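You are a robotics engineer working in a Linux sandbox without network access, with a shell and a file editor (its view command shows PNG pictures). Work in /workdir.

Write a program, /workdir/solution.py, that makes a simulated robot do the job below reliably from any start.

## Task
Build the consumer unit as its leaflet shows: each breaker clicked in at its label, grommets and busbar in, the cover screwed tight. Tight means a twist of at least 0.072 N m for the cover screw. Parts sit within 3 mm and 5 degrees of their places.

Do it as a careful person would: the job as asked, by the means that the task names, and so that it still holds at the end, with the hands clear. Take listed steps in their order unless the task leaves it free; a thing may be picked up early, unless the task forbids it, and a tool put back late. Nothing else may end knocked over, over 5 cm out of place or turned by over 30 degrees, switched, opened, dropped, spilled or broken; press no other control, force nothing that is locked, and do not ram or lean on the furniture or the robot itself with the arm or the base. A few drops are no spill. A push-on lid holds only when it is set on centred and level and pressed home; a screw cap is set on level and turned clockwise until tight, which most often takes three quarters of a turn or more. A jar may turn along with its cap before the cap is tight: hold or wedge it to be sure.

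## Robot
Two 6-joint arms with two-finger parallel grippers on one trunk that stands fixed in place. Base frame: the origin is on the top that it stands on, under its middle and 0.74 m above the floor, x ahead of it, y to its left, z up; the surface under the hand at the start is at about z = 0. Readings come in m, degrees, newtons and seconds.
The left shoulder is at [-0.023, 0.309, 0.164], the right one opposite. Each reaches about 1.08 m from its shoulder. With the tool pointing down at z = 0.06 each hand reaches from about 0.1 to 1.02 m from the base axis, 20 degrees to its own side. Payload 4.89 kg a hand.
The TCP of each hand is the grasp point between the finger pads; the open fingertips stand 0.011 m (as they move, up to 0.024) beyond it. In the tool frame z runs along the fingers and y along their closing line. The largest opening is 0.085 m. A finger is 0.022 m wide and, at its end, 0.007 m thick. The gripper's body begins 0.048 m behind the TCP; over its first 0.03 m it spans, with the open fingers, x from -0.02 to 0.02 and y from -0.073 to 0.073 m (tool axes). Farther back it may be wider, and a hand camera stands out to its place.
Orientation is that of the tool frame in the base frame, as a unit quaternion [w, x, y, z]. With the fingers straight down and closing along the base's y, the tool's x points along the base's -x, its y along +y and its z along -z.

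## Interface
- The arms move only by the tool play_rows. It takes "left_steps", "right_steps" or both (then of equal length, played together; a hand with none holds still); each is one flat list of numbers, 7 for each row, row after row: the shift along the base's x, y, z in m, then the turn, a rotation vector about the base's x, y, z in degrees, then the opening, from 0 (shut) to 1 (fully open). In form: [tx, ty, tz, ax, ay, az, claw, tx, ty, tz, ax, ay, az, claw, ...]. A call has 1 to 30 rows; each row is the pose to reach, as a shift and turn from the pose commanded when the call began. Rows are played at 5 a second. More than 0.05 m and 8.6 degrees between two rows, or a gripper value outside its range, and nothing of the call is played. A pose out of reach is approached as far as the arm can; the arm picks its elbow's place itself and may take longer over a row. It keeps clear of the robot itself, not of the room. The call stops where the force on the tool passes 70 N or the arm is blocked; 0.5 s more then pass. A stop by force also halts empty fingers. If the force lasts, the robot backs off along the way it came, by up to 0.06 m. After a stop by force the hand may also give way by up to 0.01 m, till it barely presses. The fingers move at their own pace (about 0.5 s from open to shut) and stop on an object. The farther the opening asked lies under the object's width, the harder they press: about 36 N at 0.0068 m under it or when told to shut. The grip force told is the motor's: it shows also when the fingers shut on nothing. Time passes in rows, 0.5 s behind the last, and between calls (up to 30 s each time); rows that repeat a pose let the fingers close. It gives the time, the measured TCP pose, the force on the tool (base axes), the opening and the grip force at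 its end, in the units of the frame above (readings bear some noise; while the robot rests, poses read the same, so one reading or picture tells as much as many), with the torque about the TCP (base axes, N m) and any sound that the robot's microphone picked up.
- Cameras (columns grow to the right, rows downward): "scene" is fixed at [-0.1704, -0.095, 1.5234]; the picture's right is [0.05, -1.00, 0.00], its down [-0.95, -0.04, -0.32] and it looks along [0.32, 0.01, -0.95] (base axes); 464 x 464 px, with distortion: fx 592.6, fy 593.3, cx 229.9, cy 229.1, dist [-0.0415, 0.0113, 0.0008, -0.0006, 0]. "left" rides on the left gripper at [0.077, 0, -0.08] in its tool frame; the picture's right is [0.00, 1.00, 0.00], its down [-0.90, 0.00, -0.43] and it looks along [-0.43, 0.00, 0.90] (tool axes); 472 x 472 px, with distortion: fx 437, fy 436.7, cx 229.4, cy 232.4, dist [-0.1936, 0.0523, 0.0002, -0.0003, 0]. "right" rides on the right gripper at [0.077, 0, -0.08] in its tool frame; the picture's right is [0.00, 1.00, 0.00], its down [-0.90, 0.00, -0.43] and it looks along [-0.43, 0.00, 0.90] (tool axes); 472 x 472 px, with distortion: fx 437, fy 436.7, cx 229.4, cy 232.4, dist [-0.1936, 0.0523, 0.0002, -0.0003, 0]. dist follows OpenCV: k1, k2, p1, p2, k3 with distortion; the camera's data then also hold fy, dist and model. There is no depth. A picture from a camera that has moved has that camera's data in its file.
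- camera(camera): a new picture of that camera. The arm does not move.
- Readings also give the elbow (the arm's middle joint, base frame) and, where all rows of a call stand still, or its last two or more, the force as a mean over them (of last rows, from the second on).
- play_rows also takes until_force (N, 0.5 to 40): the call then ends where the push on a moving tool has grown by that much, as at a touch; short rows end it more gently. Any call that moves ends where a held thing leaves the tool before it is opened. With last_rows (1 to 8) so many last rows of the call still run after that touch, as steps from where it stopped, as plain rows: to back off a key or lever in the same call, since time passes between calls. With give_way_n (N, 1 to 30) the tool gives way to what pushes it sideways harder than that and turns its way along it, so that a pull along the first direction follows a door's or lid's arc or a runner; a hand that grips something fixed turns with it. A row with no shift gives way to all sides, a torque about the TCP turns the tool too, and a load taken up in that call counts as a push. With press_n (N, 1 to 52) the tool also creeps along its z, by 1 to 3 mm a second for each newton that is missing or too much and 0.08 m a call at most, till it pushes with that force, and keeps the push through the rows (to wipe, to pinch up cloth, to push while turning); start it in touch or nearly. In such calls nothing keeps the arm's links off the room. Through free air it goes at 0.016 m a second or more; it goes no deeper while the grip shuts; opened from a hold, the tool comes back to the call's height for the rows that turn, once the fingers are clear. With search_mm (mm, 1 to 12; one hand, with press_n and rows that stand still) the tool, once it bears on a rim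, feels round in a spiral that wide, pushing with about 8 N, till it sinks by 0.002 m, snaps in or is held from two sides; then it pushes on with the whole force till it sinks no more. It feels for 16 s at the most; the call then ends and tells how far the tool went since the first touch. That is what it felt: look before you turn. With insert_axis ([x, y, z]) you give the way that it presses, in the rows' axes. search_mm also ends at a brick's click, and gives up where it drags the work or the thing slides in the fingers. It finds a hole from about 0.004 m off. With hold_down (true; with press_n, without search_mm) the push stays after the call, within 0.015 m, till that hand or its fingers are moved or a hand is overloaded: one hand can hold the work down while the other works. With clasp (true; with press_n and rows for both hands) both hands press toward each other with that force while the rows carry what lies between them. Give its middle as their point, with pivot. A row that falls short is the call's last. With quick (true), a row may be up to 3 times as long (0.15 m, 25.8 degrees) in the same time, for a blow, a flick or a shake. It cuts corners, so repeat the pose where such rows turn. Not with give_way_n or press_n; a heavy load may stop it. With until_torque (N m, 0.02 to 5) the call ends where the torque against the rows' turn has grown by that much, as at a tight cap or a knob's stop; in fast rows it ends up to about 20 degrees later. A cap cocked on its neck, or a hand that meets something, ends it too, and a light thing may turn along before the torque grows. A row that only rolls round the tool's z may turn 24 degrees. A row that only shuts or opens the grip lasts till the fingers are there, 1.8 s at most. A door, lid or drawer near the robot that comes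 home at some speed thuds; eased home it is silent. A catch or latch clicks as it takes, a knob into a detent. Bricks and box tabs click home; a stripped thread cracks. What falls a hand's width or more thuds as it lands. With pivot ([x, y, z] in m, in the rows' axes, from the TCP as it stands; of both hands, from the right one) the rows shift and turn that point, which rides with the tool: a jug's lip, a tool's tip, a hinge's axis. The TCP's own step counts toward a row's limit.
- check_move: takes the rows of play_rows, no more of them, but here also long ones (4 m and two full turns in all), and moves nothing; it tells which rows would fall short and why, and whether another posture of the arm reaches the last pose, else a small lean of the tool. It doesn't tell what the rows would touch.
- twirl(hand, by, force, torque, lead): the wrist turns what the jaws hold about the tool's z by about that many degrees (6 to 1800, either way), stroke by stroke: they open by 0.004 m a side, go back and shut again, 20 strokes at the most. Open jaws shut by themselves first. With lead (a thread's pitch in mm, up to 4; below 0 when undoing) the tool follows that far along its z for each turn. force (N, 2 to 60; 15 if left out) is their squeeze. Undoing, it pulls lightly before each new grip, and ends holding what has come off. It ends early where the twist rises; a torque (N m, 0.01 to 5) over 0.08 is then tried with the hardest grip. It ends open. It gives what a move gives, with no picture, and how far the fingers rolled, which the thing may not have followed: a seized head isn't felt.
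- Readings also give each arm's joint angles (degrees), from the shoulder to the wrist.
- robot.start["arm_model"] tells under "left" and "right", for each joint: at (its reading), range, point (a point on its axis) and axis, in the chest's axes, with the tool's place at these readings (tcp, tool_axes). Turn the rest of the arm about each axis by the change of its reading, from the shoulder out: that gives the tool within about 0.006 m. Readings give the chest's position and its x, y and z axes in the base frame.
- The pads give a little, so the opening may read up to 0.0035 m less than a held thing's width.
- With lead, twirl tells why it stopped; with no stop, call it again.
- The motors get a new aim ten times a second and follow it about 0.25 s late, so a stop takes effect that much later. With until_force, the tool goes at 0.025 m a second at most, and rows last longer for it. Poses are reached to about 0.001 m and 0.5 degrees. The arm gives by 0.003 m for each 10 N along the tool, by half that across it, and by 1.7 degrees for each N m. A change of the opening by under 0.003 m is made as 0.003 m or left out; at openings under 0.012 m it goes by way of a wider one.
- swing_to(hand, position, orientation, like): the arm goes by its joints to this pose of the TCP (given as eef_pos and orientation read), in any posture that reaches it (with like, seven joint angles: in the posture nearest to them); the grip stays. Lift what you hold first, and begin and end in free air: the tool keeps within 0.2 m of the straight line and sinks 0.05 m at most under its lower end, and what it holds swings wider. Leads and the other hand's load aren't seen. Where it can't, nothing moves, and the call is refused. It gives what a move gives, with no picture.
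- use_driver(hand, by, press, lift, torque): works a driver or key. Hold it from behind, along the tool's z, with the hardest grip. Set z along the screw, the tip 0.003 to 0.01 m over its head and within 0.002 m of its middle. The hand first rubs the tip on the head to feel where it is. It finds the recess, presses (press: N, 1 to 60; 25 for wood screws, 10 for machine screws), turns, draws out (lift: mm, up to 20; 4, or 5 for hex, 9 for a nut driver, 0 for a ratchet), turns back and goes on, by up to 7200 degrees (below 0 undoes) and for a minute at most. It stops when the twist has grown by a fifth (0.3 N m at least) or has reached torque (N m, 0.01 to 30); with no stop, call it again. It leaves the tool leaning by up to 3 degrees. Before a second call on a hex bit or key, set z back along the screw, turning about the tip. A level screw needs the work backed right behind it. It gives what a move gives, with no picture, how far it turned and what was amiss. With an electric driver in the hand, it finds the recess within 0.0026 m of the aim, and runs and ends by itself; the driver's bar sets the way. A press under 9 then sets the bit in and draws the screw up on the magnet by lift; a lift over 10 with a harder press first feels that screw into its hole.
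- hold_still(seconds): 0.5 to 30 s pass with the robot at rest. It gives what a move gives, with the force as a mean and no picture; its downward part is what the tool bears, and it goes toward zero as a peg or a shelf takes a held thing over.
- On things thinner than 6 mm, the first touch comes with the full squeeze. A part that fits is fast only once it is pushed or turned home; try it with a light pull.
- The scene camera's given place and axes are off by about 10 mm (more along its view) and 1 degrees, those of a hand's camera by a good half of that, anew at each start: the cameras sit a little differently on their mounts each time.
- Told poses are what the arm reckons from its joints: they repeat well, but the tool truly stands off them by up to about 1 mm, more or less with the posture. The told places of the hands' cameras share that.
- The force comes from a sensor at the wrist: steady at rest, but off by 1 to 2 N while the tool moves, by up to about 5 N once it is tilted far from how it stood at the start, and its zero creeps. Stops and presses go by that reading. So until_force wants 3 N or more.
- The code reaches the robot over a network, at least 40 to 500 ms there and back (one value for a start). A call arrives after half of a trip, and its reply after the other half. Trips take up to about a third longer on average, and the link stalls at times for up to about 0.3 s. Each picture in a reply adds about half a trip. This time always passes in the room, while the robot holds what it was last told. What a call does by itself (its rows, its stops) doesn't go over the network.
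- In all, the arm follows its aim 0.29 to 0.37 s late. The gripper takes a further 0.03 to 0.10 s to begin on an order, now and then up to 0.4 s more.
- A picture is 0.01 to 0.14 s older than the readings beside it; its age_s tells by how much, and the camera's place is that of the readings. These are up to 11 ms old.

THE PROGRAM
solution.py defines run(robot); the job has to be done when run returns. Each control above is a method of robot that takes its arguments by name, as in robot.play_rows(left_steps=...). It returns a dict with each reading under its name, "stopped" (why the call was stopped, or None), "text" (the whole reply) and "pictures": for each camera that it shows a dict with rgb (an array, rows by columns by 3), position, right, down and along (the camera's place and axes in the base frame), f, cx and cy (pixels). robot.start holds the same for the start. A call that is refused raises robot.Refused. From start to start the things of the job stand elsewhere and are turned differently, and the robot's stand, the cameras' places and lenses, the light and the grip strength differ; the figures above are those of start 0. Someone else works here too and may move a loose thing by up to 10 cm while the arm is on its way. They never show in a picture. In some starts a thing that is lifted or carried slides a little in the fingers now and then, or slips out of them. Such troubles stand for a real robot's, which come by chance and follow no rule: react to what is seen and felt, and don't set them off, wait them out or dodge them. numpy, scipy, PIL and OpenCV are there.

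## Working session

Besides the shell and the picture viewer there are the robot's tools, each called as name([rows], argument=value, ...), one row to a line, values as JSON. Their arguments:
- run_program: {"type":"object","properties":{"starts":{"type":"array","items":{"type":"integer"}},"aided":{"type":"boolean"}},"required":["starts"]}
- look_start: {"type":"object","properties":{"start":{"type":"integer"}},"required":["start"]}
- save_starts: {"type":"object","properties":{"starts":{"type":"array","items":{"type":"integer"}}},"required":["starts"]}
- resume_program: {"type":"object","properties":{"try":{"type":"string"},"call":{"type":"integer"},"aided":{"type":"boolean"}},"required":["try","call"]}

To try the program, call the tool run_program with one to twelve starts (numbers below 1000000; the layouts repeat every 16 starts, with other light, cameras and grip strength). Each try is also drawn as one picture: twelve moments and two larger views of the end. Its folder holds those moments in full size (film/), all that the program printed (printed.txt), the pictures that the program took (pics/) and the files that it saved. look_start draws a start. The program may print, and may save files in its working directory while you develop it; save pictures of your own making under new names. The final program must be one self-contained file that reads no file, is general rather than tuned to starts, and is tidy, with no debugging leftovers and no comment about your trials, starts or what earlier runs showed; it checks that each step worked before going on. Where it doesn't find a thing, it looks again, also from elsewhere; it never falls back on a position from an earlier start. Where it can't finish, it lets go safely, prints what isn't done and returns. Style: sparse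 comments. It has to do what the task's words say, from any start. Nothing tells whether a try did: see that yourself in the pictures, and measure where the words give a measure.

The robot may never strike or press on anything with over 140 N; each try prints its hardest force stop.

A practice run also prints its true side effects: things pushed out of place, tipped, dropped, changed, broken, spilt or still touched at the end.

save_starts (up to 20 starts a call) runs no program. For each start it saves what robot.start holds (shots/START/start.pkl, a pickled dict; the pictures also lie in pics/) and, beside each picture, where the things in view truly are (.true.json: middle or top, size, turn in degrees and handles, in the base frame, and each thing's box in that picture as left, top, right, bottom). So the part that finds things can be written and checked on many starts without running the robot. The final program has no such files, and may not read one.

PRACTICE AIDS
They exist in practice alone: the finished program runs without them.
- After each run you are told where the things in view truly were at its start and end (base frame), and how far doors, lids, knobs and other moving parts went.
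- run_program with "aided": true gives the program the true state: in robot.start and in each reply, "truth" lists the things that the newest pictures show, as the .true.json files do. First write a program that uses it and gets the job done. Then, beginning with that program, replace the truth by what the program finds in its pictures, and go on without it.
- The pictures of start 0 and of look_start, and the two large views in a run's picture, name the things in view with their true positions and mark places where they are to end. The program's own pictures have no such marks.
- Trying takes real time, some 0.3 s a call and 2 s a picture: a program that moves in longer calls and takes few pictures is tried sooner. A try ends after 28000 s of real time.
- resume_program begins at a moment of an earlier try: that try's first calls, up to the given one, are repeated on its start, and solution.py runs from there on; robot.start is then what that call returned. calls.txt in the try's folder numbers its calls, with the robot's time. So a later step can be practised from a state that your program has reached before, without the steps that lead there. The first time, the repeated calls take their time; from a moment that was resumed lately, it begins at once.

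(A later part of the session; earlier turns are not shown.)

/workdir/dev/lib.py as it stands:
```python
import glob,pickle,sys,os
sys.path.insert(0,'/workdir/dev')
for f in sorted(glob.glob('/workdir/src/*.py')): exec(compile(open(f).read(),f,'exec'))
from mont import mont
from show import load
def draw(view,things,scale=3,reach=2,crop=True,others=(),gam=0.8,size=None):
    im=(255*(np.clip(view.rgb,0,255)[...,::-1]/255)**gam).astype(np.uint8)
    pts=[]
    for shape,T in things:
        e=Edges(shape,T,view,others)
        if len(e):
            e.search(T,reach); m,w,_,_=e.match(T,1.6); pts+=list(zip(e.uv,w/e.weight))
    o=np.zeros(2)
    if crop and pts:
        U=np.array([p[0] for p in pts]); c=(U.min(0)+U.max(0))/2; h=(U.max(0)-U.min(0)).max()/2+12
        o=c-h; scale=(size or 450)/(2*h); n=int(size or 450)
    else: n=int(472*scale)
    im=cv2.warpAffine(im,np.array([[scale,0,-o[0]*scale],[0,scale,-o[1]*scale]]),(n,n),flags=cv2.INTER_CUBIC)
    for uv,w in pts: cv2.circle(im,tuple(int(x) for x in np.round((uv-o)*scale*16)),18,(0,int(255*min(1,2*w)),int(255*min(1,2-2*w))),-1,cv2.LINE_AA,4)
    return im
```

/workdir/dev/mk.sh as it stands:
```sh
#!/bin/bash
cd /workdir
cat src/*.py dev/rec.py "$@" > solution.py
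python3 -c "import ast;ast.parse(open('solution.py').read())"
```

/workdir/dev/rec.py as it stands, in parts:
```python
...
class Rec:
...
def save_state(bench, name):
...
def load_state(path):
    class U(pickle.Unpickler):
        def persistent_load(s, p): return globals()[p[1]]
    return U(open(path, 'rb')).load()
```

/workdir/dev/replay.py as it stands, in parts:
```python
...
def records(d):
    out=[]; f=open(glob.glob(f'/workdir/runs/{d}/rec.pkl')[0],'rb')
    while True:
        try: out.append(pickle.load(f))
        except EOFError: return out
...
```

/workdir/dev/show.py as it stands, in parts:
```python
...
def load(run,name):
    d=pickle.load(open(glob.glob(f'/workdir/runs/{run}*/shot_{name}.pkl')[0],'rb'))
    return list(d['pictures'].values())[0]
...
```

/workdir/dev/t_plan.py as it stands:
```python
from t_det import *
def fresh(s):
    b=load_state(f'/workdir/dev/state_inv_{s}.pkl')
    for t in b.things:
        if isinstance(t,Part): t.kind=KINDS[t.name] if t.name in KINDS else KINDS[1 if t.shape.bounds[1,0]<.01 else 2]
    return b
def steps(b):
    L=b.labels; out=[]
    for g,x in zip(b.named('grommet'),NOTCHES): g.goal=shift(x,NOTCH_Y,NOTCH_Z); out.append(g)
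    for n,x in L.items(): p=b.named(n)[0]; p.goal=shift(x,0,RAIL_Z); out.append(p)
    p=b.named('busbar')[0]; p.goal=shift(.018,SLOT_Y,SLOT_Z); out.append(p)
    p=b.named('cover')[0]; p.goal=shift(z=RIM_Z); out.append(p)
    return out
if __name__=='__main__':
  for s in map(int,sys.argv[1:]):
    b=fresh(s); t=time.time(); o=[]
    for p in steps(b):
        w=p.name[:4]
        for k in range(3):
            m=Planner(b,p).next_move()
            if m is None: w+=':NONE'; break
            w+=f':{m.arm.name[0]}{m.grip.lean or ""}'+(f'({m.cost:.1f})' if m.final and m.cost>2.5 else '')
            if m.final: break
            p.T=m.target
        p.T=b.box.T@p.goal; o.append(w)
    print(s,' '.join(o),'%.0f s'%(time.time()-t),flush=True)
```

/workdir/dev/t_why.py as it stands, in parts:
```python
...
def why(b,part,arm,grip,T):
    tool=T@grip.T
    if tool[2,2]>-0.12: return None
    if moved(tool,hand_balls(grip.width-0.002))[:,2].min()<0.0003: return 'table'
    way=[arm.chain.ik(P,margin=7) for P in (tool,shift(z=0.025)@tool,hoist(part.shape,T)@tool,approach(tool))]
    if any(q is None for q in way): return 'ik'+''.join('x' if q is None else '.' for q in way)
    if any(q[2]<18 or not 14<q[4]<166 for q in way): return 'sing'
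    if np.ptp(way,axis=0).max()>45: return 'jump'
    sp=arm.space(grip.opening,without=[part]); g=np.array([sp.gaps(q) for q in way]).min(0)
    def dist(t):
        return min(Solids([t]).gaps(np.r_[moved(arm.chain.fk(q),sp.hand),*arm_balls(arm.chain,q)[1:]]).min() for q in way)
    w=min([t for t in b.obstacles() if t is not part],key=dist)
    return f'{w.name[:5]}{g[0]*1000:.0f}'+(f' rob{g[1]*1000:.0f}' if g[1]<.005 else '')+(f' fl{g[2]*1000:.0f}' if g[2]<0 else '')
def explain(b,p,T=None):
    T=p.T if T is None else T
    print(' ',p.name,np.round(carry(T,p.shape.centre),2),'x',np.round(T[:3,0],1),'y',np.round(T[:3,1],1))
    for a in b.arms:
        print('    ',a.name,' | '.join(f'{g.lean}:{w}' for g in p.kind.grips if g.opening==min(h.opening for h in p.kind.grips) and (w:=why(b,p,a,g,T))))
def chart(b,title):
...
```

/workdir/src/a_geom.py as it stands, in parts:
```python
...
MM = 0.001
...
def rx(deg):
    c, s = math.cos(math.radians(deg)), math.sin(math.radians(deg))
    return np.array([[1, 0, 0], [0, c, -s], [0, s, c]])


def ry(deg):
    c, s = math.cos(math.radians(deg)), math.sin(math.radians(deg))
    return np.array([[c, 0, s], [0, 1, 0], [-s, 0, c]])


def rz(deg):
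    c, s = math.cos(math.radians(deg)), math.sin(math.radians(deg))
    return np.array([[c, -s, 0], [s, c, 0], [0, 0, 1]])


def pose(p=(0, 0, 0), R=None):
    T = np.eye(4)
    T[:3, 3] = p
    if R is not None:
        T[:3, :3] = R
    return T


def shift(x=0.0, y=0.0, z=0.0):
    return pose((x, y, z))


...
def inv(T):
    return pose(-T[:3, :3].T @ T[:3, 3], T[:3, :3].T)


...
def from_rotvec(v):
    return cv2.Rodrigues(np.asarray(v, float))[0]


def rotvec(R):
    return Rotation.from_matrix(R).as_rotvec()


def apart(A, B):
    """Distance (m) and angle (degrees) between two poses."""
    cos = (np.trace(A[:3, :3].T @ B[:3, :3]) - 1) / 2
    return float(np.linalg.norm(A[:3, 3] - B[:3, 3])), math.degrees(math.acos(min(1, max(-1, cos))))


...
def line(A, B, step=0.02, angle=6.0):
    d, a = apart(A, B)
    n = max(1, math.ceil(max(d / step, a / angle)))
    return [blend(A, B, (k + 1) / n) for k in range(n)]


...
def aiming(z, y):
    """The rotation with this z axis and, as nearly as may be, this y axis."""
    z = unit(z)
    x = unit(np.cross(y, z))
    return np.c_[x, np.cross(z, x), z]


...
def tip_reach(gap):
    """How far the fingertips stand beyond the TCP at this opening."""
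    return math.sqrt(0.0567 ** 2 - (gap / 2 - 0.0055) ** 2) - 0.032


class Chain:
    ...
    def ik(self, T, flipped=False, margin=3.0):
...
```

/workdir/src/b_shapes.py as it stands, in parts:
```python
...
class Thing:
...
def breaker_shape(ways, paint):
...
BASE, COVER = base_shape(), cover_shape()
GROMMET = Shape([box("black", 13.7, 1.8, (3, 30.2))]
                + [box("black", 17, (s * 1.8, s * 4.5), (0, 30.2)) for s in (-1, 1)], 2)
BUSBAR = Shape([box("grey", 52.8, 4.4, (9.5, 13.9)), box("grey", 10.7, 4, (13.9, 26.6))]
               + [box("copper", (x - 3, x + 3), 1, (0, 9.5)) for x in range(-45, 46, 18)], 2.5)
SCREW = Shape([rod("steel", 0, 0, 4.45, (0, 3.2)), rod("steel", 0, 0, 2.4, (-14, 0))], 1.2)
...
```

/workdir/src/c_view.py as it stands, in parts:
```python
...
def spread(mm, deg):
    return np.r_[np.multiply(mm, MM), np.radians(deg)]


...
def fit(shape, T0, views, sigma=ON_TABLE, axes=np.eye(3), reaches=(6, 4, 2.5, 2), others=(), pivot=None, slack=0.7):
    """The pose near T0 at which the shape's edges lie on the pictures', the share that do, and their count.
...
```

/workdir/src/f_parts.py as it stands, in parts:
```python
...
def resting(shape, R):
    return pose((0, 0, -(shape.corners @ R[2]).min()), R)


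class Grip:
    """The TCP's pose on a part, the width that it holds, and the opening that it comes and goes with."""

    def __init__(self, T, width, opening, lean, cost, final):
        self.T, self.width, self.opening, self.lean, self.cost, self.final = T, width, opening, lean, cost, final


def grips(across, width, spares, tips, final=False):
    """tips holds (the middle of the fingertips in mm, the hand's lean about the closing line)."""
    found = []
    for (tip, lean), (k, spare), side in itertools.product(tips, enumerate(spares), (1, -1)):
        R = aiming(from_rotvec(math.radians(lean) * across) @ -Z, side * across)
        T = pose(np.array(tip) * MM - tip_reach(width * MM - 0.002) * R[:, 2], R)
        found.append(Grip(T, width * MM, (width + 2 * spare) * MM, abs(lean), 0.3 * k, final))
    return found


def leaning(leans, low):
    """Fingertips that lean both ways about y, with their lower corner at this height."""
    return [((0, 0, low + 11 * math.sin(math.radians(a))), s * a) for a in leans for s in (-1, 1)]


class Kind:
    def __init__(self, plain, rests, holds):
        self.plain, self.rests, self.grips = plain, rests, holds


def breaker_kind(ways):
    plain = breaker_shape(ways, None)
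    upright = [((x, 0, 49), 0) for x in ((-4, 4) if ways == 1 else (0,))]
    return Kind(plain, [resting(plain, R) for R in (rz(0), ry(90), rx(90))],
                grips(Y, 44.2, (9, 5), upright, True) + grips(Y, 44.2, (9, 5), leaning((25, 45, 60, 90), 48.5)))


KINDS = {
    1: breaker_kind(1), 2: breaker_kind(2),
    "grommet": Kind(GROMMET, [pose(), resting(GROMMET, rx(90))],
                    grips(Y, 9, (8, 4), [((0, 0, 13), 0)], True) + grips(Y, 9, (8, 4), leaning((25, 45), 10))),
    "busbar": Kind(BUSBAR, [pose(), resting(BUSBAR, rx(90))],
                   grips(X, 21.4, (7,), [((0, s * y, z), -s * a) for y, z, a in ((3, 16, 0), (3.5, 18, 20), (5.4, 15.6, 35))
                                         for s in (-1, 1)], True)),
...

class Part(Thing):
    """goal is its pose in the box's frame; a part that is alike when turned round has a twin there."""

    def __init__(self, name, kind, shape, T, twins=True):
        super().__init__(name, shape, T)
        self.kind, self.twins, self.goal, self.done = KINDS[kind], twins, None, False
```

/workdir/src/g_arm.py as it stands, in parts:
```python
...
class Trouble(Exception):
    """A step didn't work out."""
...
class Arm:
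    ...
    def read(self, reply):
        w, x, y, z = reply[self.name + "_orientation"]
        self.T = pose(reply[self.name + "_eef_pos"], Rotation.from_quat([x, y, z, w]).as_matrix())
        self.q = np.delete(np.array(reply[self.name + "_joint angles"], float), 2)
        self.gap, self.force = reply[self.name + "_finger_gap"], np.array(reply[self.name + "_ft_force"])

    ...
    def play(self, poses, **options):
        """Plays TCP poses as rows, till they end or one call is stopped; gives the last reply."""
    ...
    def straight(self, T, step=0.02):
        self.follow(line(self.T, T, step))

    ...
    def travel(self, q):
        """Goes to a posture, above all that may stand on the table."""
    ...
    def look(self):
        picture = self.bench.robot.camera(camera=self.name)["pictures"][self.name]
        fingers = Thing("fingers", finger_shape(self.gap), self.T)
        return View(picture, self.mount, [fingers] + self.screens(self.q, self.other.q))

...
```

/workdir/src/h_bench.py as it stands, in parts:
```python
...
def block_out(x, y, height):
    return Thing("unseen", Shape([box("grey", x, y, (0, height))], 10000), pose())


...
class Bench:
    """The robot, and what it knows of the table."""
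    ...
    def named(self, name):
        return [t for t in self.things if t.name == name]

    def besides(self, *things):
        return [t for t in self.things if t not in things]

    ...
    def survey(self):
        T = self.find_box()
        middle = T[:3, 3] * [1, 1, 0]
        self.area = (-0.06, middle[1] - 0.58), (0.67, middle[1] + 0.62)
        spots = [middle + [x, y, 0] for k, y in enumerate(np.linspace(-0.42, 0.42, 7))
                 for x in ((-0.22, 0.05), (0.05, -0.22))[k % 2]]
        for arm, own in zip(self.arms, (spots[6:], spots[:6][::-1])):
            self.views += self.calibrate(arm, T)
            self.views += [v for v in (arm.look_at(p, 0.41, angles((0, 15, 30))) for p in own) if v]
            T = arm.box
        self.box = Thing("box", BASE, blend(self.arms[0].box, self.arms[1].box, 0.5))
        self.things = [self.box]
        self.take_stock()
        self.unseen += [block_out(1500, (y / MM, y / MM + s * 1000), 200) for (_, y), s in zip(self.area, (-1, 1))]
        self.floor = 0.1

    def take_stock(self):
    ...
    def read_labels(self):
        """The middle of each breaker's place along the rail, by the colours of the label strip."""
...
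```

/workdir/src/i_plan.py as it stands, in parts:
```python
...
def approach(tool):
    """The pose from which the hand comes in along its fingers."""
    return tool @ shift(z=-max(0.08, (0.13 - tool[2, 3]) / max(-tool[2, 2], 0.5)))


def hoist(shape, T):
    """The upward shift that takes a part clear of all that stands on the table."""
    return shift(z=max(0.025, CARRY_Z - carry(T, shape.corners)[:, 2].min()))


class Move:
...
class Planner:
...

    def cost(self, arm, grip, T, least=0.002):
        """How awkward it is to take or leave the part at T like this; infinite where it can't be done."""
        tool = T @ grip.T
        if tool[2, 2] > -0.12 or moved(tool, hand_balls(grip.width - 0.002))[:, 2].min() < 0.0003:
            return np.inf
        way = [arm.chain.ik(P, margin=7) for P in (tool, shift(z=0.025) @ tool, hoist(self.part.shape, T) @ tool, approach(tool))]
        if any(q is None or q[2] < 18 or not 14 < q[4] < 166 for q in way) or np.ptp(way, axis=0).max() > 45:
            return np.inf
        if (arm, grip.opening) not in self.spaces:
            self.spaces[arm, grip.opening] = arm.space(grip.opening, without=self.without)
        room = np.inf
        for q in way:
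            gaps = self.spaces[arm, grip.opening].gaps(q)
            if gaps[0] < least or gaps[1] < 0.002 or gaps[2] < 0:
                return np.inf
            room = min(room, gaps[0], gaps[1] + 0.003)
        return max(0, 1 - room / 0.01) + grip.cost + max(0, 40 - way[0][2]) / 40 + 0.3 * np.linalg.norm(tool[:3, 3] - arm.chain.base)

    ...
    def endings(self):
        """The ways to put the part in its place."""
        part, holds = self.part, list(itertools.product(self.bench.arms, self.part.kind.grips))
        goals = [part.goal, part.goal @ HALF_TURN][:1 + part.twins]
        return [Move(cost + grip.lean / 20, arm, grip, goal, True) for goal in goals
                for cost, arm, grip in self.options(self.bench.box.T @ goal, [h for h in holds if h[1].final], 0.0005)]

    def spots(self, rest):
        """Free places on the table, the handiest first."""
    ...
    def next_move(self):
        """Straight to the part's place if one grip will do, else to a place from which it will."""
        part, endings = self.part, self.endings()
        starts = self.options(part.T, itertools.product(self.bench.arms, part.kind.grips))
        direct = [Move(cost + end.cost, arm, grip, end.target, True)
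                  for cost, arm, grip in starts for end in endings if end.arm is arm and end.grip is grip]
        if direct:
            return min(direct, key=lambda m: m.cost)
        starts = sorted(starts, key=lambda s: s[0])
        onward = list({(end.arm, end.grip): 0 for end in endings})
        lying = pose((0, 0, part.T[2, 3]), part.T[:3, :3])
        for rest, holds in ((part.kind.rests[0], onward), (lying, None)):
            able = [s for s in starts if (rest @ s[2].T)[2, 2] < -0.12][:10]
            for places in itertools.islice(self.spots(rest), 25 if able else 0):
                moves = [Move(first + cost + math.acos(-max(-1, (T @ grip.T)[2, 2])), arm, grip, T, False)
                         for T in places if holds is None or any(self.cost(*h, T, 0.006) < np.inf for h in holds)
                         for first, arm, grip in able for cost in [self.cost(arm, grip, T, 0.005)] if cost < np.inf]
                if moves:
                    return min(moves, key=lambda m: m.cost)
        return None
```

View /workdir/v/a.png

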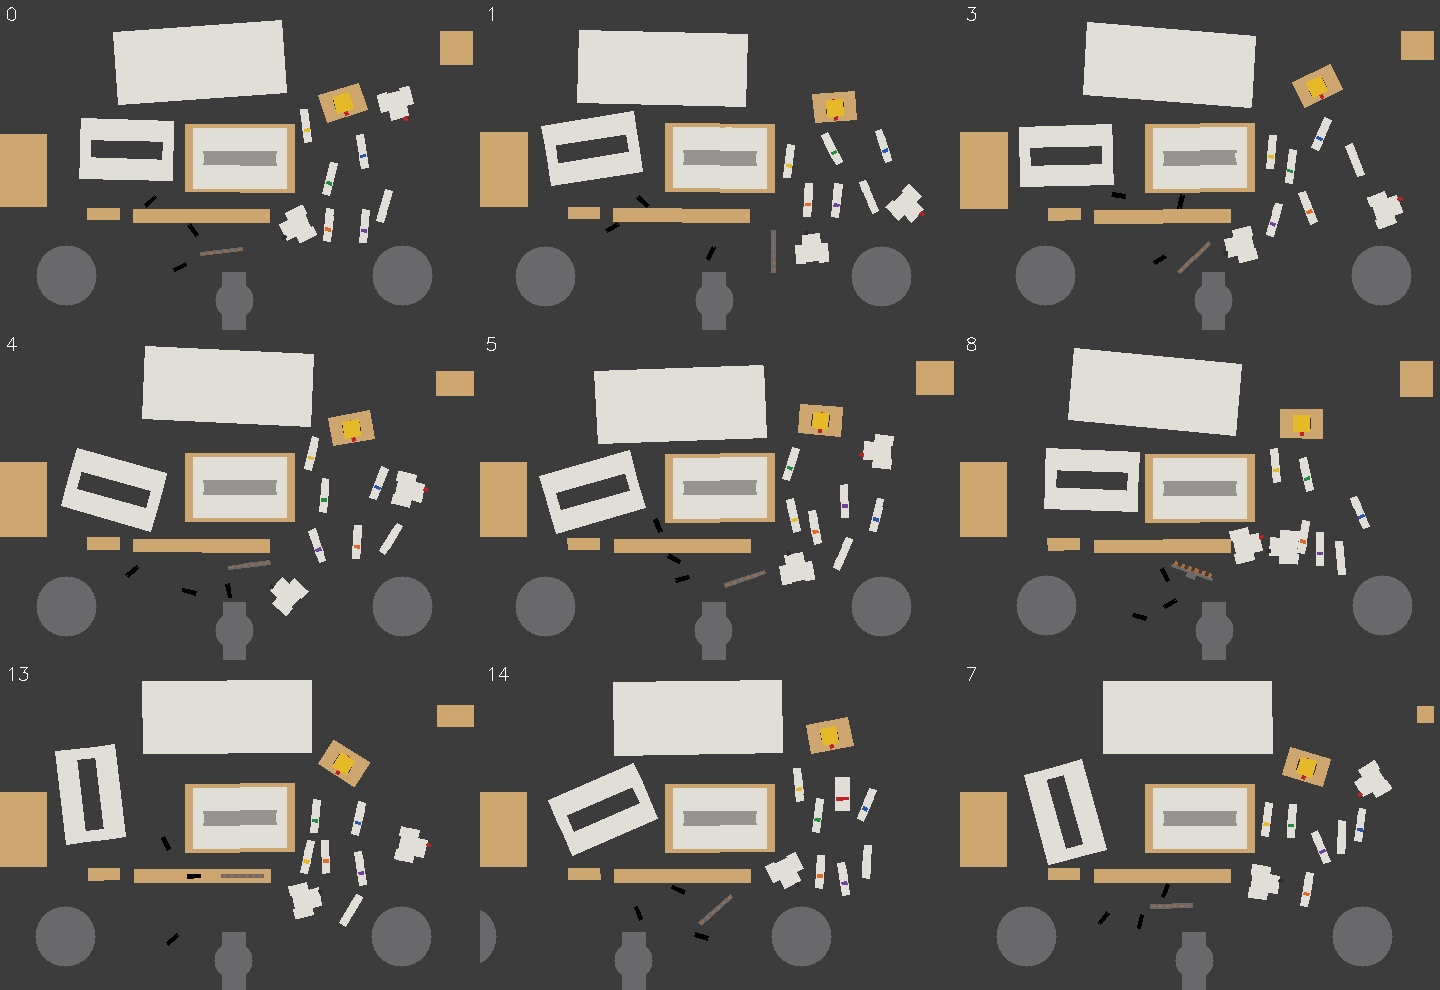

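```bash
cd /workdir && python3 - <<'E'
s=open('/workdir/src/f_parts.py').read()
a=s.index('class Grip'); b=s.index('class Part(')
s=s[:a]+'''class Grip:
    """The TCP's pose on a part, the width that it holds, and the opening that it comes and goes with."""

    def __init__(self, T, width, opening, cost, final):
        self.T, self.width, self.opening, self.cost, self.final = T, width, opening, cost, final


def grips(across, width, spares, tips, cost=0.0, final=False, ahead=-Z):
    """tips holds (the middle of the fingertips in mm, the hand's lean from ahead about the closing line)."""
    found = []
    for (tip, lean), (k, spare), side in itertools.product(tips, enumerate(spares), (1, -1)):
        R = aiming(from_rotvec(math.radians(lean) * across) @ ahead, side * across)
        T = pose(np.array(tip) * MM - tip_reach(width * MM - 0.002) * R[:, 2], R)
        found.append(Grip(T, width * MM, (width + 2 * spare) * MM, cost + 0.3 * k + final * abs(lean) / 20, final))
    return found


def leaning(leans, low):
    """Fingertips that lean both ways, with their lower corner at this height."""
    return [((0, 0, low + 11 * math.sin(math.radians(a))), s * a) for a in leans for s in (-1, 1)]


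class Kind:
    def __init__(self, plain, rests, holds):
        self.plain, self.rests, self.grips = plain, rests, holds


def breaker_kind(ways):
    plain = breaker_shape(ways, None)
    holds = grips(Y, 44.2, (9, 5), [((x, 0, 49), 0) for x in ((-4, 4) if ways == 1 else (0,))], final=True)
    holds += grips(Y, 44.2, (9, 5), leaning((25, 45, 60, 90), 48.5))
    holds += grips(X, 18 * ways - 0.5, (7,), [((0, 0, 44), 0)] + leaning((25, 50), 42), 0.5)
    for s in (-1, 1):
        holds += grips(Z, 45.5, (8,), [((0, y, 22.75), a) for y in (-36, 36) for a in (-30, 0, 30)], 1.0, ahead=s * X)
    return Kind(plain, [resting(plain, R) for R in (rz(0), ry(90), rx(90))], holds)


def grommet_kind():
    holds = grips(Y, 9, (8, 4), [((0, 0, 14), 0)], final=True)
    holds += grips(Y, 9, (8, 4), [((x, 0, 18), 0) for x in (-5, 0, 5)], 0.5, True)
    holds += grips(Y, 9, (8, 4), leaning((25, 45), 12) + leaning((25,), 17))
    holds += grips(X, 34, (7,), [((0, 0, 16), 0)] + [((0, s * y, z), -s * a) for s in (-1, 1)
                                                     for y, z, a in ((4.3, 12, 45), (-3.4, 15, 90))], 0.5)
    return Kind(GROMMET, [pose(), resting(GROMMET, rx(90))], holds)


def busbar_kind():
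    def tab(*tips):
        return [((0, s * y, z), -s * a) for y, z, a in tips for s in (-1, 1)]

    holds = grips(X, 21.4, (7,), tab((3, 16, 0), (3.5, 18, 20), (5.4, 15.6, 35)), final=True)
    return Kind(BUSBAR, [pose(), resting(BUSBAR, rx(90))], holds + grips(X, 21.4, (7,), tab((-3.4, 26.5, 90), (1, 20, 65))))


KINDS = {
    1: breaker_kind(1), 2: breaker_kind(2), "grommet": grommet_kind(), "busbar": busbar_kind(),
    "cover": Kind(COVER, [shift(z=0.006)], grips(Y, 11, (5,), [((0, 36.95, 7), 0)], final=True)),
    "screw": Kind(SCREW, [pose((0, 0, 0.0041), ry(79.5))], []),
}


'''+s[b:]
open('/workdir/src/f_parts.py','w').write(s)
s=open('/workdir/src/i_plan.py').read()
s=s.replace("margin=7","margin=5").replace(".max() > 45",".max() > 70").replace("cost + grip.lean / 20","cost")
a=s.index("        starts = sorted(starts")
s=s[:a]+'''        starts.sort(key=lambda s: s[0])
        onward = list({(end.arm, end.grip): 0 for end in endings})
        upright, as_now = part.kind.rests[0], pose((0, 0, part.T[2, 3]), part.T[:3, :3])
        as_now = resting(part.kind.plain, part.T[:3, :3]) if part.name in ("grommet", "busbar") else as_now
        righting = [h for h in itertools.product(self.bench.arms, part.kind.grips) if 0.45 < -(upright @ h[1].T)[2, 2]]
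        for rest, holds in ((as_now, onward), (upright, onward), (as_now, righting)):
            able = [s for s in starts if (rest @ s[2].T)[2, 2] < -0.45][:10]
            holds = [h for h in holds if (rest @ h[1].T)[2, 2] < -0.45]
            for places in itertools.islice(self.spots(rest), 25 if able and holds else 0):
                moves = [Move(first + cost + (T @ grip.T)[2, 2], arm, grip, T, False)
                         for T in places if any(self.cost(*h, T, 0.008, 0.008) < np.inf for h in holds)
                         for first, arm, grip in able for cost in [self.cost(arm, grip, T, 0.005)] if cost < np.inf]
                if moves:
                    return min(moves, key=lambda m: m.cost)
        return None
'''
s=s.replace("def cost(self, arm, grip, T, least=0.002):","def cost(self, arm, grip, T, least=0.002, from_robot=0.001):").replace("gaps[1] < 0.002","gaps[1] < from_robot")
open('/workdir/src/i_plan.py','w').write(s)
s=open('/workdir/src/h_bench.py').read()
s=s.replace('''        self.unseen += [block_out(1500, (y / MM, y / MM + s * 1000), 200) for (_, y), s in zip(self.area, (-1, 1))]
        self.floor = 0.1
''','''        self.fence()

    def fence(self):
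        """From here on the hands may go low, except beyond what has been looked at."""
        for (_, y), s in zip(self.area, (-1, 1)):
            self.unseen += [block_out((160, 1500), (y / MM, s * 2000), 70),
                            block_out(1500, (s * max(abs(y) / MM + 150, 720), s * 2000), 200)]
        self.floor = 0.1
''')
open('/workdir/src/h_bench.py','w').write(s)
s=open('/workdir/dev/t_plan.py').read()
s=s.replace("    return b\n","    b.unseen=b.unseen[:1]; b.fence()\n    return b\n",1).replace("""{m.grip.lean or ""}""","{lean(m.grip)}").replace("def steps(b):","""def lean(g):
    a=round(math.degrees(math.acos(-g.T[2,2]))); return 'x z'[np.abs(g.T[:3,1]).argmax()].strip()+str(a or '')
def steps(b):""")
open('/workdir/dev/t_plan.py','w').write(s)
s=open('/workdir/dev/t_why.py').read()
s=s.replace("{g.lean}","{lean(g)}").replace("margin=7","margin=5").replace(">45",">70").replace("if g.opening==min(h.opening for h in p.kind.grips) and","if g.opening==min(h.opening for h in p.kind.grips if h.width==g.width) and")
open('/workdir/dev/t_why.py','w').write(s)
E
cd dev; export OMP_NUM_THREADS=1 OPENBLAS_NUM_THREADS=1; (python3 t_plan.py 0 1 2 3 4 5 6 7 > o1 2>&1 & python3 t_plan.py 8 9 10 11 12 13 14 15 > o2 2>&1; wait); cat o1 o2
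```

```text
0 grom:l grom:l grom:l main:r60:r eart:r45:r oven:l hob :r sock:r fan :r ligh:r blan:l busb:lx20(2.6) cove:l 7 s
1 grom:l(2.7) grom:l grom:r main:rz90:r45:r eart:l90:r45:l oven:r hob :r sock:r fan :r ligh:r blan:r busb:rx cove:l 9 s
2 grom:r grom:l grom:l main:r60:r eart:r45:r oven:l hob :r sock:r fan :r ligh:r blan:l busb:lx cove:l 8 s
3 grom:l grom:l grom:l main:lz90:r60:l eart:rz90:l60:r oven:r hob :r sock:r fan :r ligh:r blan:r busb:lx20(2.6) cove:l 9 s
4 grom:l grom:l25:l grom:r main:r45:r eart:r45:r oven:r hob :r sock:r fan :l ligh:r blan:l busb:rx cove:l 8 s
5 grom:l25:r grom:l grom:l main:r90:r90:r90 eart:l90:r45:r oven:r hob :r sock:r fan :r ligh:r blan:l busb:rx cove:l 17 s
6 grom:r grom:l grom:r45:l main:r90:r60:r eart:r90:r45:r oven:r hob :r sock:r fan :l ligh:r blan:r busb:rx20(2.6) cove:l 11 s
7 grom:l grom:r grom:l main:r90:l45:r eart:l60:r oven:r hob :r sock:r fan :l ligh:r blan:r busb:lx cove:l 8 s
8 grom:r grom:l grom:l main:l60:l eart:r60:r oven:r hob :r sock:r fan :r ligh:r blan:l busb:rx90:rx35(4.1) cove:l 8 s
9 grom:l grom:r grom:l main:r60:r eart:l60:r oven:r hob :r sock:r fan :r ligh:r blan:l busb:rx90:rx35(4.1) cove:l 8 s
10 grom:l grom:r grom:l25:l main:r90:r45:r eart:r oven:l hob :r sock:r fan :r ligh:r blan:r busb:rx cove:l 9 s
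11 grom:l grom:r grom:r main:r90:r60:r eart:r45:r oven:r hob :r sock:r fan :l ligh:r blan:l busb:rx20(3.1) cove:l 8 s
12 grom:r grom:l25:l grom:l main:r eart:l45:r oven:l hob :r sock:r fan :r ligh:r blan:r busb:rx20(2.7) cove:l 9 s
13 grom:l grom:l grom:l main:rz90:r45:r eart:l60:r oven:l hob :r sock:r fan :r ligh:r blan:l busb:rx cove:l 8 s
14 grom:r grom:r grom:r main:r eart:lz90:r45:r oven:r45:l hob :r sock:r fan :l25:l ligh:r blan:r busb:lx cove:r 9 s
15 grom:l grom:l grom:l main:r eart:l45:r oven:l hob :r sock:l fan :r ligh:r blan:l busb:rx cove:l 7 s
```

```bash
cd /workdir && cat > src/j_work.py <<'E'


# ---------------------------------------------------------------- taking and placing

IN_HAND = spread((2, 0.5, 2), (0.3, 3, 0.3))
FIXED = spread((1.5, 1.5, 0.7), (0.15, 0.15, 0.3))


class Work:
    def __init__(self, bench):
        self.bench = bench

    def locate(self, part, views, sigma=spread((6, 6, 0.4), (0.4, 0.4, 5))):
        T, score, count = fit(part.shape, part.T, views, sigma, reaches=(14, 8, 4, 3, 2, 2), others=self.bench.besides(part), slack=0)
        note("locate", part.name, score, count, (T - part.T)[:3, 3] / MM, apart(T, part.T)[1])
        return T if score > 0.5 and count > 20 else None

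    def take(self, part, move):
        arm, grip = move.arm, move.grip
        arm.opening = grip.opening
        arm.travel(arm.chain.ik(approach(part.T @ grip.T)))
        T = self.locate(part, [arm.look()])
        if T is None:
            raise Trouble("not there")
        part.T = T
        tool = part.T @ grip.T
        arm.straight(tool @ shift(z=-0.06))
        reply = arm.play(line(arm.T, tool, 0.005) + [tool], until_force=6)
        note("down", reply["stopped"], (arm.T - tool)[:3, 3] / MM, apart(arm.T, tool)[1])
        arm.grip(0)
        note("gap", arm.gap, grip.width)
        arm.load = Thing("load", part.shape, inv(grip.T))
        self.bench.things.remove(part)
        arm.straight(hoist(part.shape, part.T) @ tool)

    def in_hand(self, arm, view):
        T, score, count = fit(arm.load.shape, arm.T @ arm.load.T, [view], IN_HAND, arm.T[:3, :3], (10, 6, 4, 3, 2, 2), pivot=arm.T[:3, 3], slack=0)
        held = inv(arm.T) @ T
        note("in hand", score, count, (held - arm.load.T)[:3, 3] / MM, np.degrees(rotvec(held[:3, :3] @ arm.load.T[:3, :3].T)))
        arm.load.T = held

    def box_from(self, arm, view):
        bench = self.bench
        others = [t for t in bench.things if t is not bench.box] + ([Thing("load", arm.load.shape, arm.T @ arm.load.T)] if arm.load else [])
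        T, score, count = fit(BASE, arm.box, [view], FIXED, reaches=(8, 5, 3, 2), others=others, slack=0)
        note("box", score, count, (inv(arm.box) @ T)[:3, 3] / MM, np.degrees(rotvec((inv(arm.box) @ T)[:3, :3])))
        return T

    def let_go(self, part, move):
        arm = move.arm
        part.T = arm.T @ arm.load.T
        arm.grip(move.grip.opening)
        arm.load = None
        arm.straight(approach(arm.T))
        self.bench.things.append(part)

    def set_down(self, part, move):
        arm = move.arm
        arm.travel(arm.chain.ik(hoist(part.shape, move.target) @ move.target @ move.grip.T))
        self.in_hand(arm, arm.look())
        tool = move.target @ inv(arm.load.T)
        arm.straight(shift(z=0.008) @ tool)
        reply = arm.play(line(arm.T, shift(z=-0.006) @ tool, 0.001), until_force=3)
        note("set", reply["stopped"], (arm.T - tool)[:3, 3] / MM, arm.force)
        self.let_go(part, move)

    def seat(self, part, move, entry):
        arm = move.arm
        goal = arm.box @ move.target
        arm.travel(arm.chain.ik(hoist(part.shape, goal) @ goal @ move.grip.T))
        for k in range(2):
            view = arm.look()
            self.in_hand(arm, view)
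            box = self.box_from(arm, view)
            tool = box @ move.target @ inv(arm.load.T)
            if k == 0:
                arm.straight(box @ shift(*entry) @ inv(box) @ tool)
        off = lambda: (inv(box) @ arm.T @ arm.load.T - move.target)[:3, 3] / MM
        note("entry", off(), arm.force)
        reply = arm.play(line(arm.T, shift(z=-0.003) @ tool, 0.002), until_force=5)
        note("touch", reply["stopped"], off(), arm.force)
        reply = arm.play([arm.T] * 10, press_n=30, insert_axis=[0, 0, -1])
        note("press", reply["stopped"], off(), arm.force, reply.get("sound"))
        self.in_hand(arm, arm.look())
        self.let_go(part, move)
        view = arm.look()
        box = self.box_from(arm, view)
        T, score, count = fit(part.shape, box @ move.target, [view], spread((2, 2, 3), (2, 2, 2)), others=self.bench.besides(part), slack=0)
        note("seated", score, count, (inv(box) @ T - move.target)[:3, 3] / MM, np.degrees(rotvec((inv(box @ move.target) @ T)[:3, :3])))
        part.T = self.bench.box.T @ move.target

    def install(self, part, entry):
        while True:
            move = Planner(self.bench, part).next_move()
            note("plan", part.name, move.arm.name, move.final, move.cost)
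            self.take(part, move)
            if move.final:
                return self.seat(part, move, entry)
            self.set_down(part, move)
E
cat >> dev/rec.py <<'E'
REC = [None]
def note(*a):
    f = lambda x: np.round(x, 1 if np.abs(x).max() > 3 else 2).tolist() if isinstance(x, np.ndarray) else round(float(x), 4 if abs(x) < .1 else 2) if isinstance(x, (float, np.floating)) else str(x)[:90]
    with open('notes.txt', 'a') as h: print(getattr(REC[0], 'n', ''), *map(f, a), file=h)
def resume(robot, path):
    """continue from a saved state"""
    path = glob.glob('/workdir/runs/' + path)[0]
    r = REC[0] = Rec(robot, int(path.split('_')[-1][:-4])); b = load_state(path); b.robot = r
    for t in b.things:
        if isinstance(t, Part): t.kind = KINDS[t.name] if t.name in KINDS else KINDS[1 if t.shape.bounds[1, 0] < .01 else 2]
    return r, b
E
cat > dev/e3.py <<'E'
def run(robot):
    r = REC[0] = Rec(robot); t = time.time()
    b = Bench(r)
    try:
        b.survey(); b.labels = b.read_labels(); b.views = []; save_state(b, 'survey')
        w = Work(b)
        for g, x in zip(b.named('grommet'), NOTCHES):
            g.goal = shift(x, NOTCH_Y, NOTCH_Z); w.install(g, (0, 0, 0.036)); save_state(b, 'grommet')
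        for n, x in list(b.labels.items())[:4]:
            p = b.named(n)[0]; p.goal = shift(x, 0, RAIL_Z); w.install(p, (0.001, 0, 0.03)); save_state(b, 'breaker')
    except Trouble: traceback.print_exc(file=sys.stdout)
    print('done', r.n, r.clock, time.time() - t)
E
dev/mk.sh dev/e3.py
```

```text
(no output)
```

run_program(starts=[12,2], aided=true)

```text
start 12: the program ran to its end; ended at 157 s after 69 calls; force stops 0; side effects: none; picture: runs/009_start12/film.png
truly, at the start (base frame, m): comb busbar middle [0.129, -0.042, 0.014], turned -33.0 degrees; cable grommet middle [0.097, 0.177, 0.015], turned -2.0 degrees; cable grommet middle [0.175, 0.155, 0.015], turned -164.0 degrees; cable grommet middle [0.101, 0.025, 0.015], turned -148.0 degrees; consumer unit cover middle [0.373, 0.295, 0.013], turned -108.0 degrees; main switch middle [0.359, -0.318, 0.041], turned -87.0 degrees; earth leakage breaker middle [0.15, -0.212, 0.018], turned 172.0 degrees; oven breaker middle [0.183, -0.326, 0.041], turned -97.0 degrees; hob breaker middle [0.369, -0.203, 0.041], turned -87.0 degrees; socket breaker middle [0.355, -0.419, 0.041], turned -91.0 degrees; fan breaker middle [0.253, -0.274, 0.041], turned -96.0 degrees; lighting breaker middle [0.422, -0.264, 0.041], turned -89.0 degrees; blanking piece middle [0.336, -0.382, 0.036], turned -89.0 degrees; cover screw middle [0.182, 0.401, 0.003], turned 50.0 degrees; electric cross screwdriver middle [0.523, -0.306, 0.159], turned -94.0 degrees; way bar (green end pushed in: it drives in; red: o middle [0.519, -0.305, 0.108], slid to 0.005 (shut -0.005, open 0.005)
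truly, at the end (base frame, m): cable grommet middle [0.429, 0.046, 0.067], turned 90.0 degrees; consumer unit cover middle [0.373, 0.295, 0.013], turned -108.0 degrees; cover screw middle [0.182, 0.401, 0.003], turned 50.0 degrees; consumer unit leaflet middle [0.603, 0.121, 0.133], turned -91.0 degrees
truly, parts that move: way bar (green end pushed in: it drives in; red: o slides from -5 (shut) to 5 (open) mm: 5 at the start, 5 to 5 on the way, 5 at the end
Traceback (most recent call last):
  File "solution.py", line 1548, in run
    g.goal = shift(x, NOTCH_Y, NOTCH_Z); w.install(g, (0, 0, 0.036)); save_state(b, 'grommet')
                                         ~~~~~~~~~^^^^^^^^^^^^^^^^^^
  File "solution.py", line 1487, in install
    return self.seat(part, move, entry)
           ~~~~~~~~~^^^^^^^^^^^^^^^^^^^
  File "solution.py", line 1474, in seat
    self.let_go(part, move)
    ~~~~~~~~~~~^^^^^^^^^^^^
  File "solution.py", line 1443, in let_go
    arm.straight(approach(arm.T))
    ~~~~~~~~~~~~^^^^^^^^^^^^^^^^^
  File "solution.py", line 1092, in straight
    self.follow(line(self.T, T, step))
    ~~~~~~~~~~~^^^^^^^^^^^^^^^^^^^^^^^
  File "solution.py", line 1089, in follow
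    raise Trouble(reply["stopped"] or f"the {self.name} hand fell short")
<run_path>.Trouble: the right hand fell short
done 69 157.1 138.876526594162

start 2: the program ran to its end; ended at 146 s after 68 calls; force stops 0; side effects: none; picture: runs/009_start2/film.png
truly, at the start (base frame, m): comb busbar middle [0.132, 0.036, 0.014], turned 50.0 degrees; cable grommet middle [0.149, 0.242, 0.015], turned -23.0 degrees; cable grommet middle [0.21, 0.16, 0.023], turned -90.0 degrees; cable grommet middle [0.21, 0.1, 0.023], turned -90.0 degrees; consumer unit cover middle [0.361, 0.274, 0.013], turned -97.0 degrees; main switch middle [0.02, -0.166, 0.018], turned 127.0 degrees; earth leakage breaker middle [0.189, -0.136, 0.018], turned 76.0 degrees; oven breaker middle [0.223, -0.306, 0.041], turned -87.0 degrees; hob breaker middle [0.383, -0.212, 0.041], turned -89.0 degrees; socket breaker middle [0.376, -0.358, 0.041], turned -86.0 degrees; fan breaker middle [0.261, -0.24, 0.041], turned -82.0 degrees; lighting breaker middle [0.381, -0.29, 0.041], turned -66.0 degrees; blanking piece middle [0.146, -0.256, 0.036], turned -80.0 degrees; electric cross screwdriver middle [0.504, -0.285, 0.159], turned -108.0 degrees; consumer unit leaflet middle [0.579, 0.022, 0.133], turned -90.0 degrees; way bar (green end pushed in: it drives in; red: o middle [0.5, -0.283, 0.108], slid to 0.005 (shut -0.005, open 0.005)
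truly, at the end (base frame, m): comb busbar middle [0.132, 0.036, 0.014], turned 50.0 degrees; cable grommet middle [0.429, 0.046, 0.067], turned -90.0 degrees; cable grommet middle [0.21, 0.16, 0.023], turned -90.0 degrees; cable grommet middle [0.21, 0.1, 0.023], turned -90.0 degrees; consumer unit cover middle [0.361, 0.274, 0.013], turned -97.0 degrees; main switch middle [0.02, -0.166, 0.018], turned 127.0 degrees; earth leakage breaker middle [0.189, -0.136, 0.018], turned 76.0 degrees; oven breaker middle [0.223, -0.306, 0.041], turned -87.0 degrees; hob breaker middle [0.383, -0.212, 0.041], turned -89.0 degrees; socket breaker middle [0.376, -0.358, 0.041], turned -86.0 degrees; fan breaker middle [0.261, -0.24, 0.041], turned -82.0 degrees; lighting breaker middle [0.381, -0.29, 0.041], turned -66.0 degrees; blanking piece middle [0.146, -0.256, 0.036], turned -80.0 degrees; cover screw middle [0.152, 0.346, 0.004], turned -137.0 degrees; consumer unit leaflet middle [0.579, 0.022, 0.133], turned -90.0 degrees; electric cross screwdriver middle [0.504, -0.285, 0.159], turned -108.0 degrees
truly, parts that move: way bar (green end pushed in: it drives in; red: o slides from -5 (shut) to 5 (open) mm: 5 at the start, 5 to 5 on the way, 5 at the end; electric cross screwdriver shaft turns from 0 (shut) to 360 (open) degrees: 0 at the start, 0 to 0 on the way, 0 at the end
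Traceback (most recent call last):
  File "solution.py", line 1548, in run
    g.goal = shift(x, NOTCH_Y, NOTCH_Z); w.install(g, (0, 0, 0.036)); save_state(b, 'grommet')
                                         ~~~~~~~~~^^^^^^^^^^^^^^^^^^
  File "solution.py", line 1487, in install
    return self.seat(part, move, entry)
           ~~~~~~~~~^^^^^^^^^^^^^^^^^^^
  File "solution.py", line 1474, in seat
    self.let_go(part, move)
    ~~~~~~~~~~~^^^^^^^^^^^^
  File "solution.py", line 1443, in let_go
    arm.straight(approach(arm.T))
    ~~~~~~~~~~~~^^^^^^^^^^^^^^^^^
  File "solution.py", line 1092, in straight
    self.follow(line(self.T, T, step))
    ~~~~~~~~~~~^^^^^^^^^^^^^^^^^^^^^^^
  File "solution.py", line 1089, in follow
    raise Trouble(reply["stopped"] or f"the {self.name} hand fell short")
<run_path>.Trouble: the right hand fell short
done 68 146.2 132.68774557113647
```

```bash
cd /workdir/runs; cat 009_start12/notes.txt 009_start2/notes.txt; tail -15 009_start12/log.txt | cut -c1-420; tail -4 009_start12/calls.txt | cut -c1-200; cd ../dev; python3 -c "
from replay import *
r=records('009_start12'); print(r[-4][2]['text']); print(r[-4][2].keys())"
```

```text
53 plan grommet right True 0.36
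55 locate grommet 0.72 128.8 [-0.71, -0.74, -0.03] 0.17
57 down None [0.17, 0.56, -0.48] 0.38
58 gap 0.0087 0.009
62 in hand 0.69 81.4 [-0.56, -0.03, -0.9] [-0.23, -1.01, 0.02]
62 box 0.72 235.2 [-0.01, -0.21, -0.06] [0.02, 0.03, -0.05]
64 in hand 0.68 80.4 [-0.29, -0.15, 0.22] [0.02, 0.06, -0.1]
64 box 0.7 188.6 [0.09, -0.27, -0.05] [0.03, -0.01, -0.05]
64 entry [0.5, 0.1, 35.6] [0.3, 0.2, 0.3]
65 touch stopped in row 20 (right hand): the force on the tool changed by as much as was asked; the [0.4, 0.36, 1.0] [0.4, -0.1, 1.2]
66 press None [-0.49, 0.45, -2.1] [-6.0, -5.2, 28.5] None
67 in hand 0.62 70.0 [-1.21, 0.0, -1.49] [0.01, -0.74, -0.02]
53 plan grommet right True 0.38
55 locate grommet 0.74 108.2 [1.08, -0.9, -0.08] 0.17
57 down None [0.36, -0.01, -0.35] 0.31
58 gap 0.0088 0.009
61 in hand 0.72 65.0 [-0.13, -0.1, 0.26] [0.12, -0.89, -0.1]
61 box 0.68 250.8 [-0.21, -0.33, -0.09] [-0.04, 0.04, -0.05]
63 in hand 0.66 65.0 [-0.15, 0.15, 0.02] [0.1, 0.07, -0.08]
63 box 0.7 214.0 [-0.18, -0.14, -0.16] [-0.02, -0.0, -0.03]
63 entry [-0.2, -0.0, 35.6] [0.1, -0.4, 0.2]
64 touch stopped in row 8 (right hand): the force on the tool changed by as much as was asked; the  [0.4, 0.0, 26.5] [0.3, -0.7, -0.5]
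65 press None [0.23, 0.31, -0.08] [-5.1, -5.8, 29.5] None
66 in hand 0.71 67.0 [-0.02, 0.06, 0.02] [-0.01, -0.04, -0.03]
55 126.2 camera right 0 {'camera': 'right'}    taken
56 127.8 play_rows right 3 {} [0.0978, 0.1767, 0.0985] [0.0, 0.1, 0.5] 0.0248 
57 131.3 play_rows right 14 {'until_force': 6} [0.0972, 0.1779, 0.0377] [0.2, 0.4, 0.5] 0.0248 
58 132.8 play_rows right 3 {} [0.0972, 0.1779, 0.0377] [0.2, 0.1, 0.4] 0.0087 
59 134.9 play_rows right 7 {} [0.0967, 0.1766, 0.1511] [0.4, 0.0, 0.0] 0.0087 
60 140.1 play_rows right 22 {} [0.3106, 0.1202, 0.1508] [0.3, -0.2, 0.3] 0.0087 
61 143.8 play_rows right 15 {} [0.4278, 0.0454, 0.1505] [-0.1, 0.3, 0.2] 0.0087 
62 143.8 camera right 0 {'camera': 'right'}    taken
63 145.4 play_rows right 3 {} [0.4285, 0.0446, 0.1246] [0.3, 0.2, 0.3] 0.0087 
64 145.4 camera right 0 {'camera': 'right'}    taken
65 150.3 play_rows right 20 {'until_force': 5} [0.4288, 0.0448, 0.09] [0.4, -0.1, 1.2] 0.0087 stopped in row 20 (right hand): the force on the tool changed by as much as was asked; the commanded pose now lies on the row's line, as far along as the tool got
66 153.0 play_rows right 10 {'press_n': 30, 'insert_axis': [0, 0, -1]} [0.429, 0.0457, 0.0869] [-6.0, -5.2, 28.5] 0.0087 
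67 153.0 camera right 0 {'camera': 'right'}    taken
68 155.1 play_rows right 3 {} [0.4289, 0.0456, 0.0868] [0.6, -0.3, 0.5] 0.0248 
69 157.1 play_rows right 6 {} [0.4293, 0.0437, 0.1555] [0.5, 0.1, -0.2] 0.0248 
66 153.0 s play_rows
67 153.1 s camera
68 155.1 s play_rows
69 157.1 s play_rows
clock: 153.0
left_eef_pos: [-0.1056, 0.2486, 0.5843]
left_orientation: [0.003, 0.764, 0.645, 0.001]
left_ft_force: [0.0, -0.1, 0.0]
left_mean force: [0.23, -0.27, -0.02]
left_moment: [0.03, 0.0, 0.0]
left_finger_gap: 0.0851
left_gripper_force: 0.1
left_joint angles: [100.1, -25.1, 0.0, 70.1, 45.1, 90.3, 0.3]
left_elbow: [0.085, 0.5981, 0.5489]
right_eef_pos: [0.429, 0.0457, 0.0869]
right_orientation: [-0.007, 0.708, 0.707, 0.006]
right_ft_force: [-6.0, -5.2, 28.5]
right_mean force: [-5.06, -4.41, 24.94]
right_moment: [-0.07, 0.22, 0.05]
right_finger_gap: 0.0087
right_gripper_force: 36.3
right_joint angles: [38.2, 21.9, 0.0, 104.1, 126.5, 89.1, 128.3]
right_elbow: [0.18, -0.316, 0.5579]
right joints allow a turn about the tool's z of: [40.0, -300.0]
chest position: [0.0001, -0.0, 0.1641]
chest axes: [[1.0, 0.0, 0.0004], [0.0, 1.0, 0.0], [-0.0004, 0.0, 1.0]]
dict_keys(['stopped', 'text', 'clock', 'left_eef_pos', 'left_orientation', 'left_ft_force', 'left_mean force', 'left_moment', 'left_finger_gap', 'left_gripper_force', 'left_joint angles', 'left_elbow', 'right_eef_pos', 'right_orientation', 'right_ft_force', 'right_mean force', 'right_moment', 'right_finger_gap', 'right_gripper_force', 'right_joint angles', 'right_elbow', "right joints allow a turn about the tool's z of", 'chest position', 'chest axes', 'truth', 'pictures'])
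```

```bash
cd /workdir/dev; python3 -c "
from replay import *
for d in ('009_start12','009_start2'):
  r=records(d)
  for n,kw,x in r[-6:]:
    if n=='play_rows': print(np.round(kw['right_steps'][-7:],4),x['clock'],x['right_eef_pos'],x['right_orientation'],x['right_ft_force'],x.get('right_mean force'),[k for k in x if not k.startswith(('left','right','chest'))], x['text'].split('\n')[0][:100],x['text'].split('\n')[-1][:100])
"
```

```text
[ 1.000e-04  6.000e-04 -3.860e-02 -6.800e-03  2.511e-01  2.380e-01
  0.000e+00] 150.3 [0.4288, 0.0448, 0.09] [-0.006, 0.709, 0.705, 0.007] [0.4, -0.1, 1.2] None ['stopped', 'text', 'clock', 'stopped in row 20 (right hand)', 'truth', 'pictures'] clock: 150.3 stopped in row 20 (right hand): the force on the tool changed by as much as was asked; the commanded
[0. 0. 0. 0. 0. 0. 0.] 153.0 [0.429, 0.0457, 0.0869] [-0.007, 0.708, 0.707, 0.006] [-6.0, -5.2, 28.5] [-5.06, -4.41, 24.94] ['stopped', 'text', 'clock', 'truth', 'pictures'] clock: 153.0 chest axes: [[1.0, 0.0, 0.0004], [0.0, 1.0, 0.0], [-0.0004, 0.0, 1.0]]
[0.     0.     0.     0.     0.     0.     0.2941] 155.1 [0.4289, 0.0456, 0.0868] [-0.007, 0.708, 0.707, 0.006] [0.6, -0.3, 0.5] [0.42, -0.24, 0.54] ['stopped', 'text', 'clock', 'truth', 'pictures'] clock: 155.1 chest axes: [[1.0, 0.0, 0.0], [0.0, 1.0, 0.0], [0.0, 0.0, 1.0]]
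[ 1.000e-04 -1.500e-03  8.000e-02  0.000e+00  0.000e+00  0.000e+00
  2.941e-01] 157.1 [0.4293, 0.0437, 0.1555] [-0.007, 0.708, 0.707, 0.006] [0.5, 0.1, -0.2] None ['stopped', 'text', 'clock', 'truth', 'pictures'] clock: 157.1 chest axes: [[1.0, 0.0, 0.0], [0.0, 1.0, 0.0], [0.0, 0.0, 1.0]]
[-2.000e-04 -2.000e-04 -3.860e-02 -2.120e-01 -2.945e-01  1.638e-01
  0.000e+00] 139.4 [0.428, 0.0442, 0.1158] [-0.002, 0.708, 0.706, 0.006] [0.3, -0.7, -0.5] None ['stopped', 'text', 'clock', 'stopped in row 8 (right hand)', 'truth', 'pictures'] clock: 139.4 stopped in row 8 (right hand): the force on the tool changed by as much as was asked; the commanded 
[0. 0. 0. 0. 0. 0. 0.] 142.0 [0.4282, 0.0445, 0.0892] [0.0, 0.708, 0.706, 0.005] [-5.1, -5.8, 29.5] [-2.45, -3.55, 14.52] ['stopped', 'text', 'clock', 'truth', 'pictures'] clock: 142.0 chest axes: [[1.0, 0.0, 0.0004], [0.0, 1.0, 0.0], [-0.0004, 0.0, 1.0]]
[0.     0.     0.     0.     0.     0.     0.2941] 144.5 [0.4282, 0.0444, 0.0894] [0.0, 0.708, 0.706, 0.005] [0.1, -0.4, 0.2] [0.2, -0.39, 0.23] ['stopped', 'text', 'clock', 'truth', 'pictures'] clock: 144.5 chest axes: [[1.0, 0.0, 0.0], [0.0, 1.0, 0.0], [0.0, 0.0, 1.0]]
[-0.0006 -0.0006  0.08    0.      0.      0.      0.2941] 146.2 [0.4273, 0.0443, 0.1574] [-0.004, 0.708, 0.706, 0.006] [0.4, -0.4, -0.2] None ['stopped', 'text', 'clock', 'truth', 'pictures'] clock: 146.2 chest axes: [[1.0, 0.0, 0.0], [0.0, 1.0, 0.0], [0.0, 0.0, 1.0]]
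```

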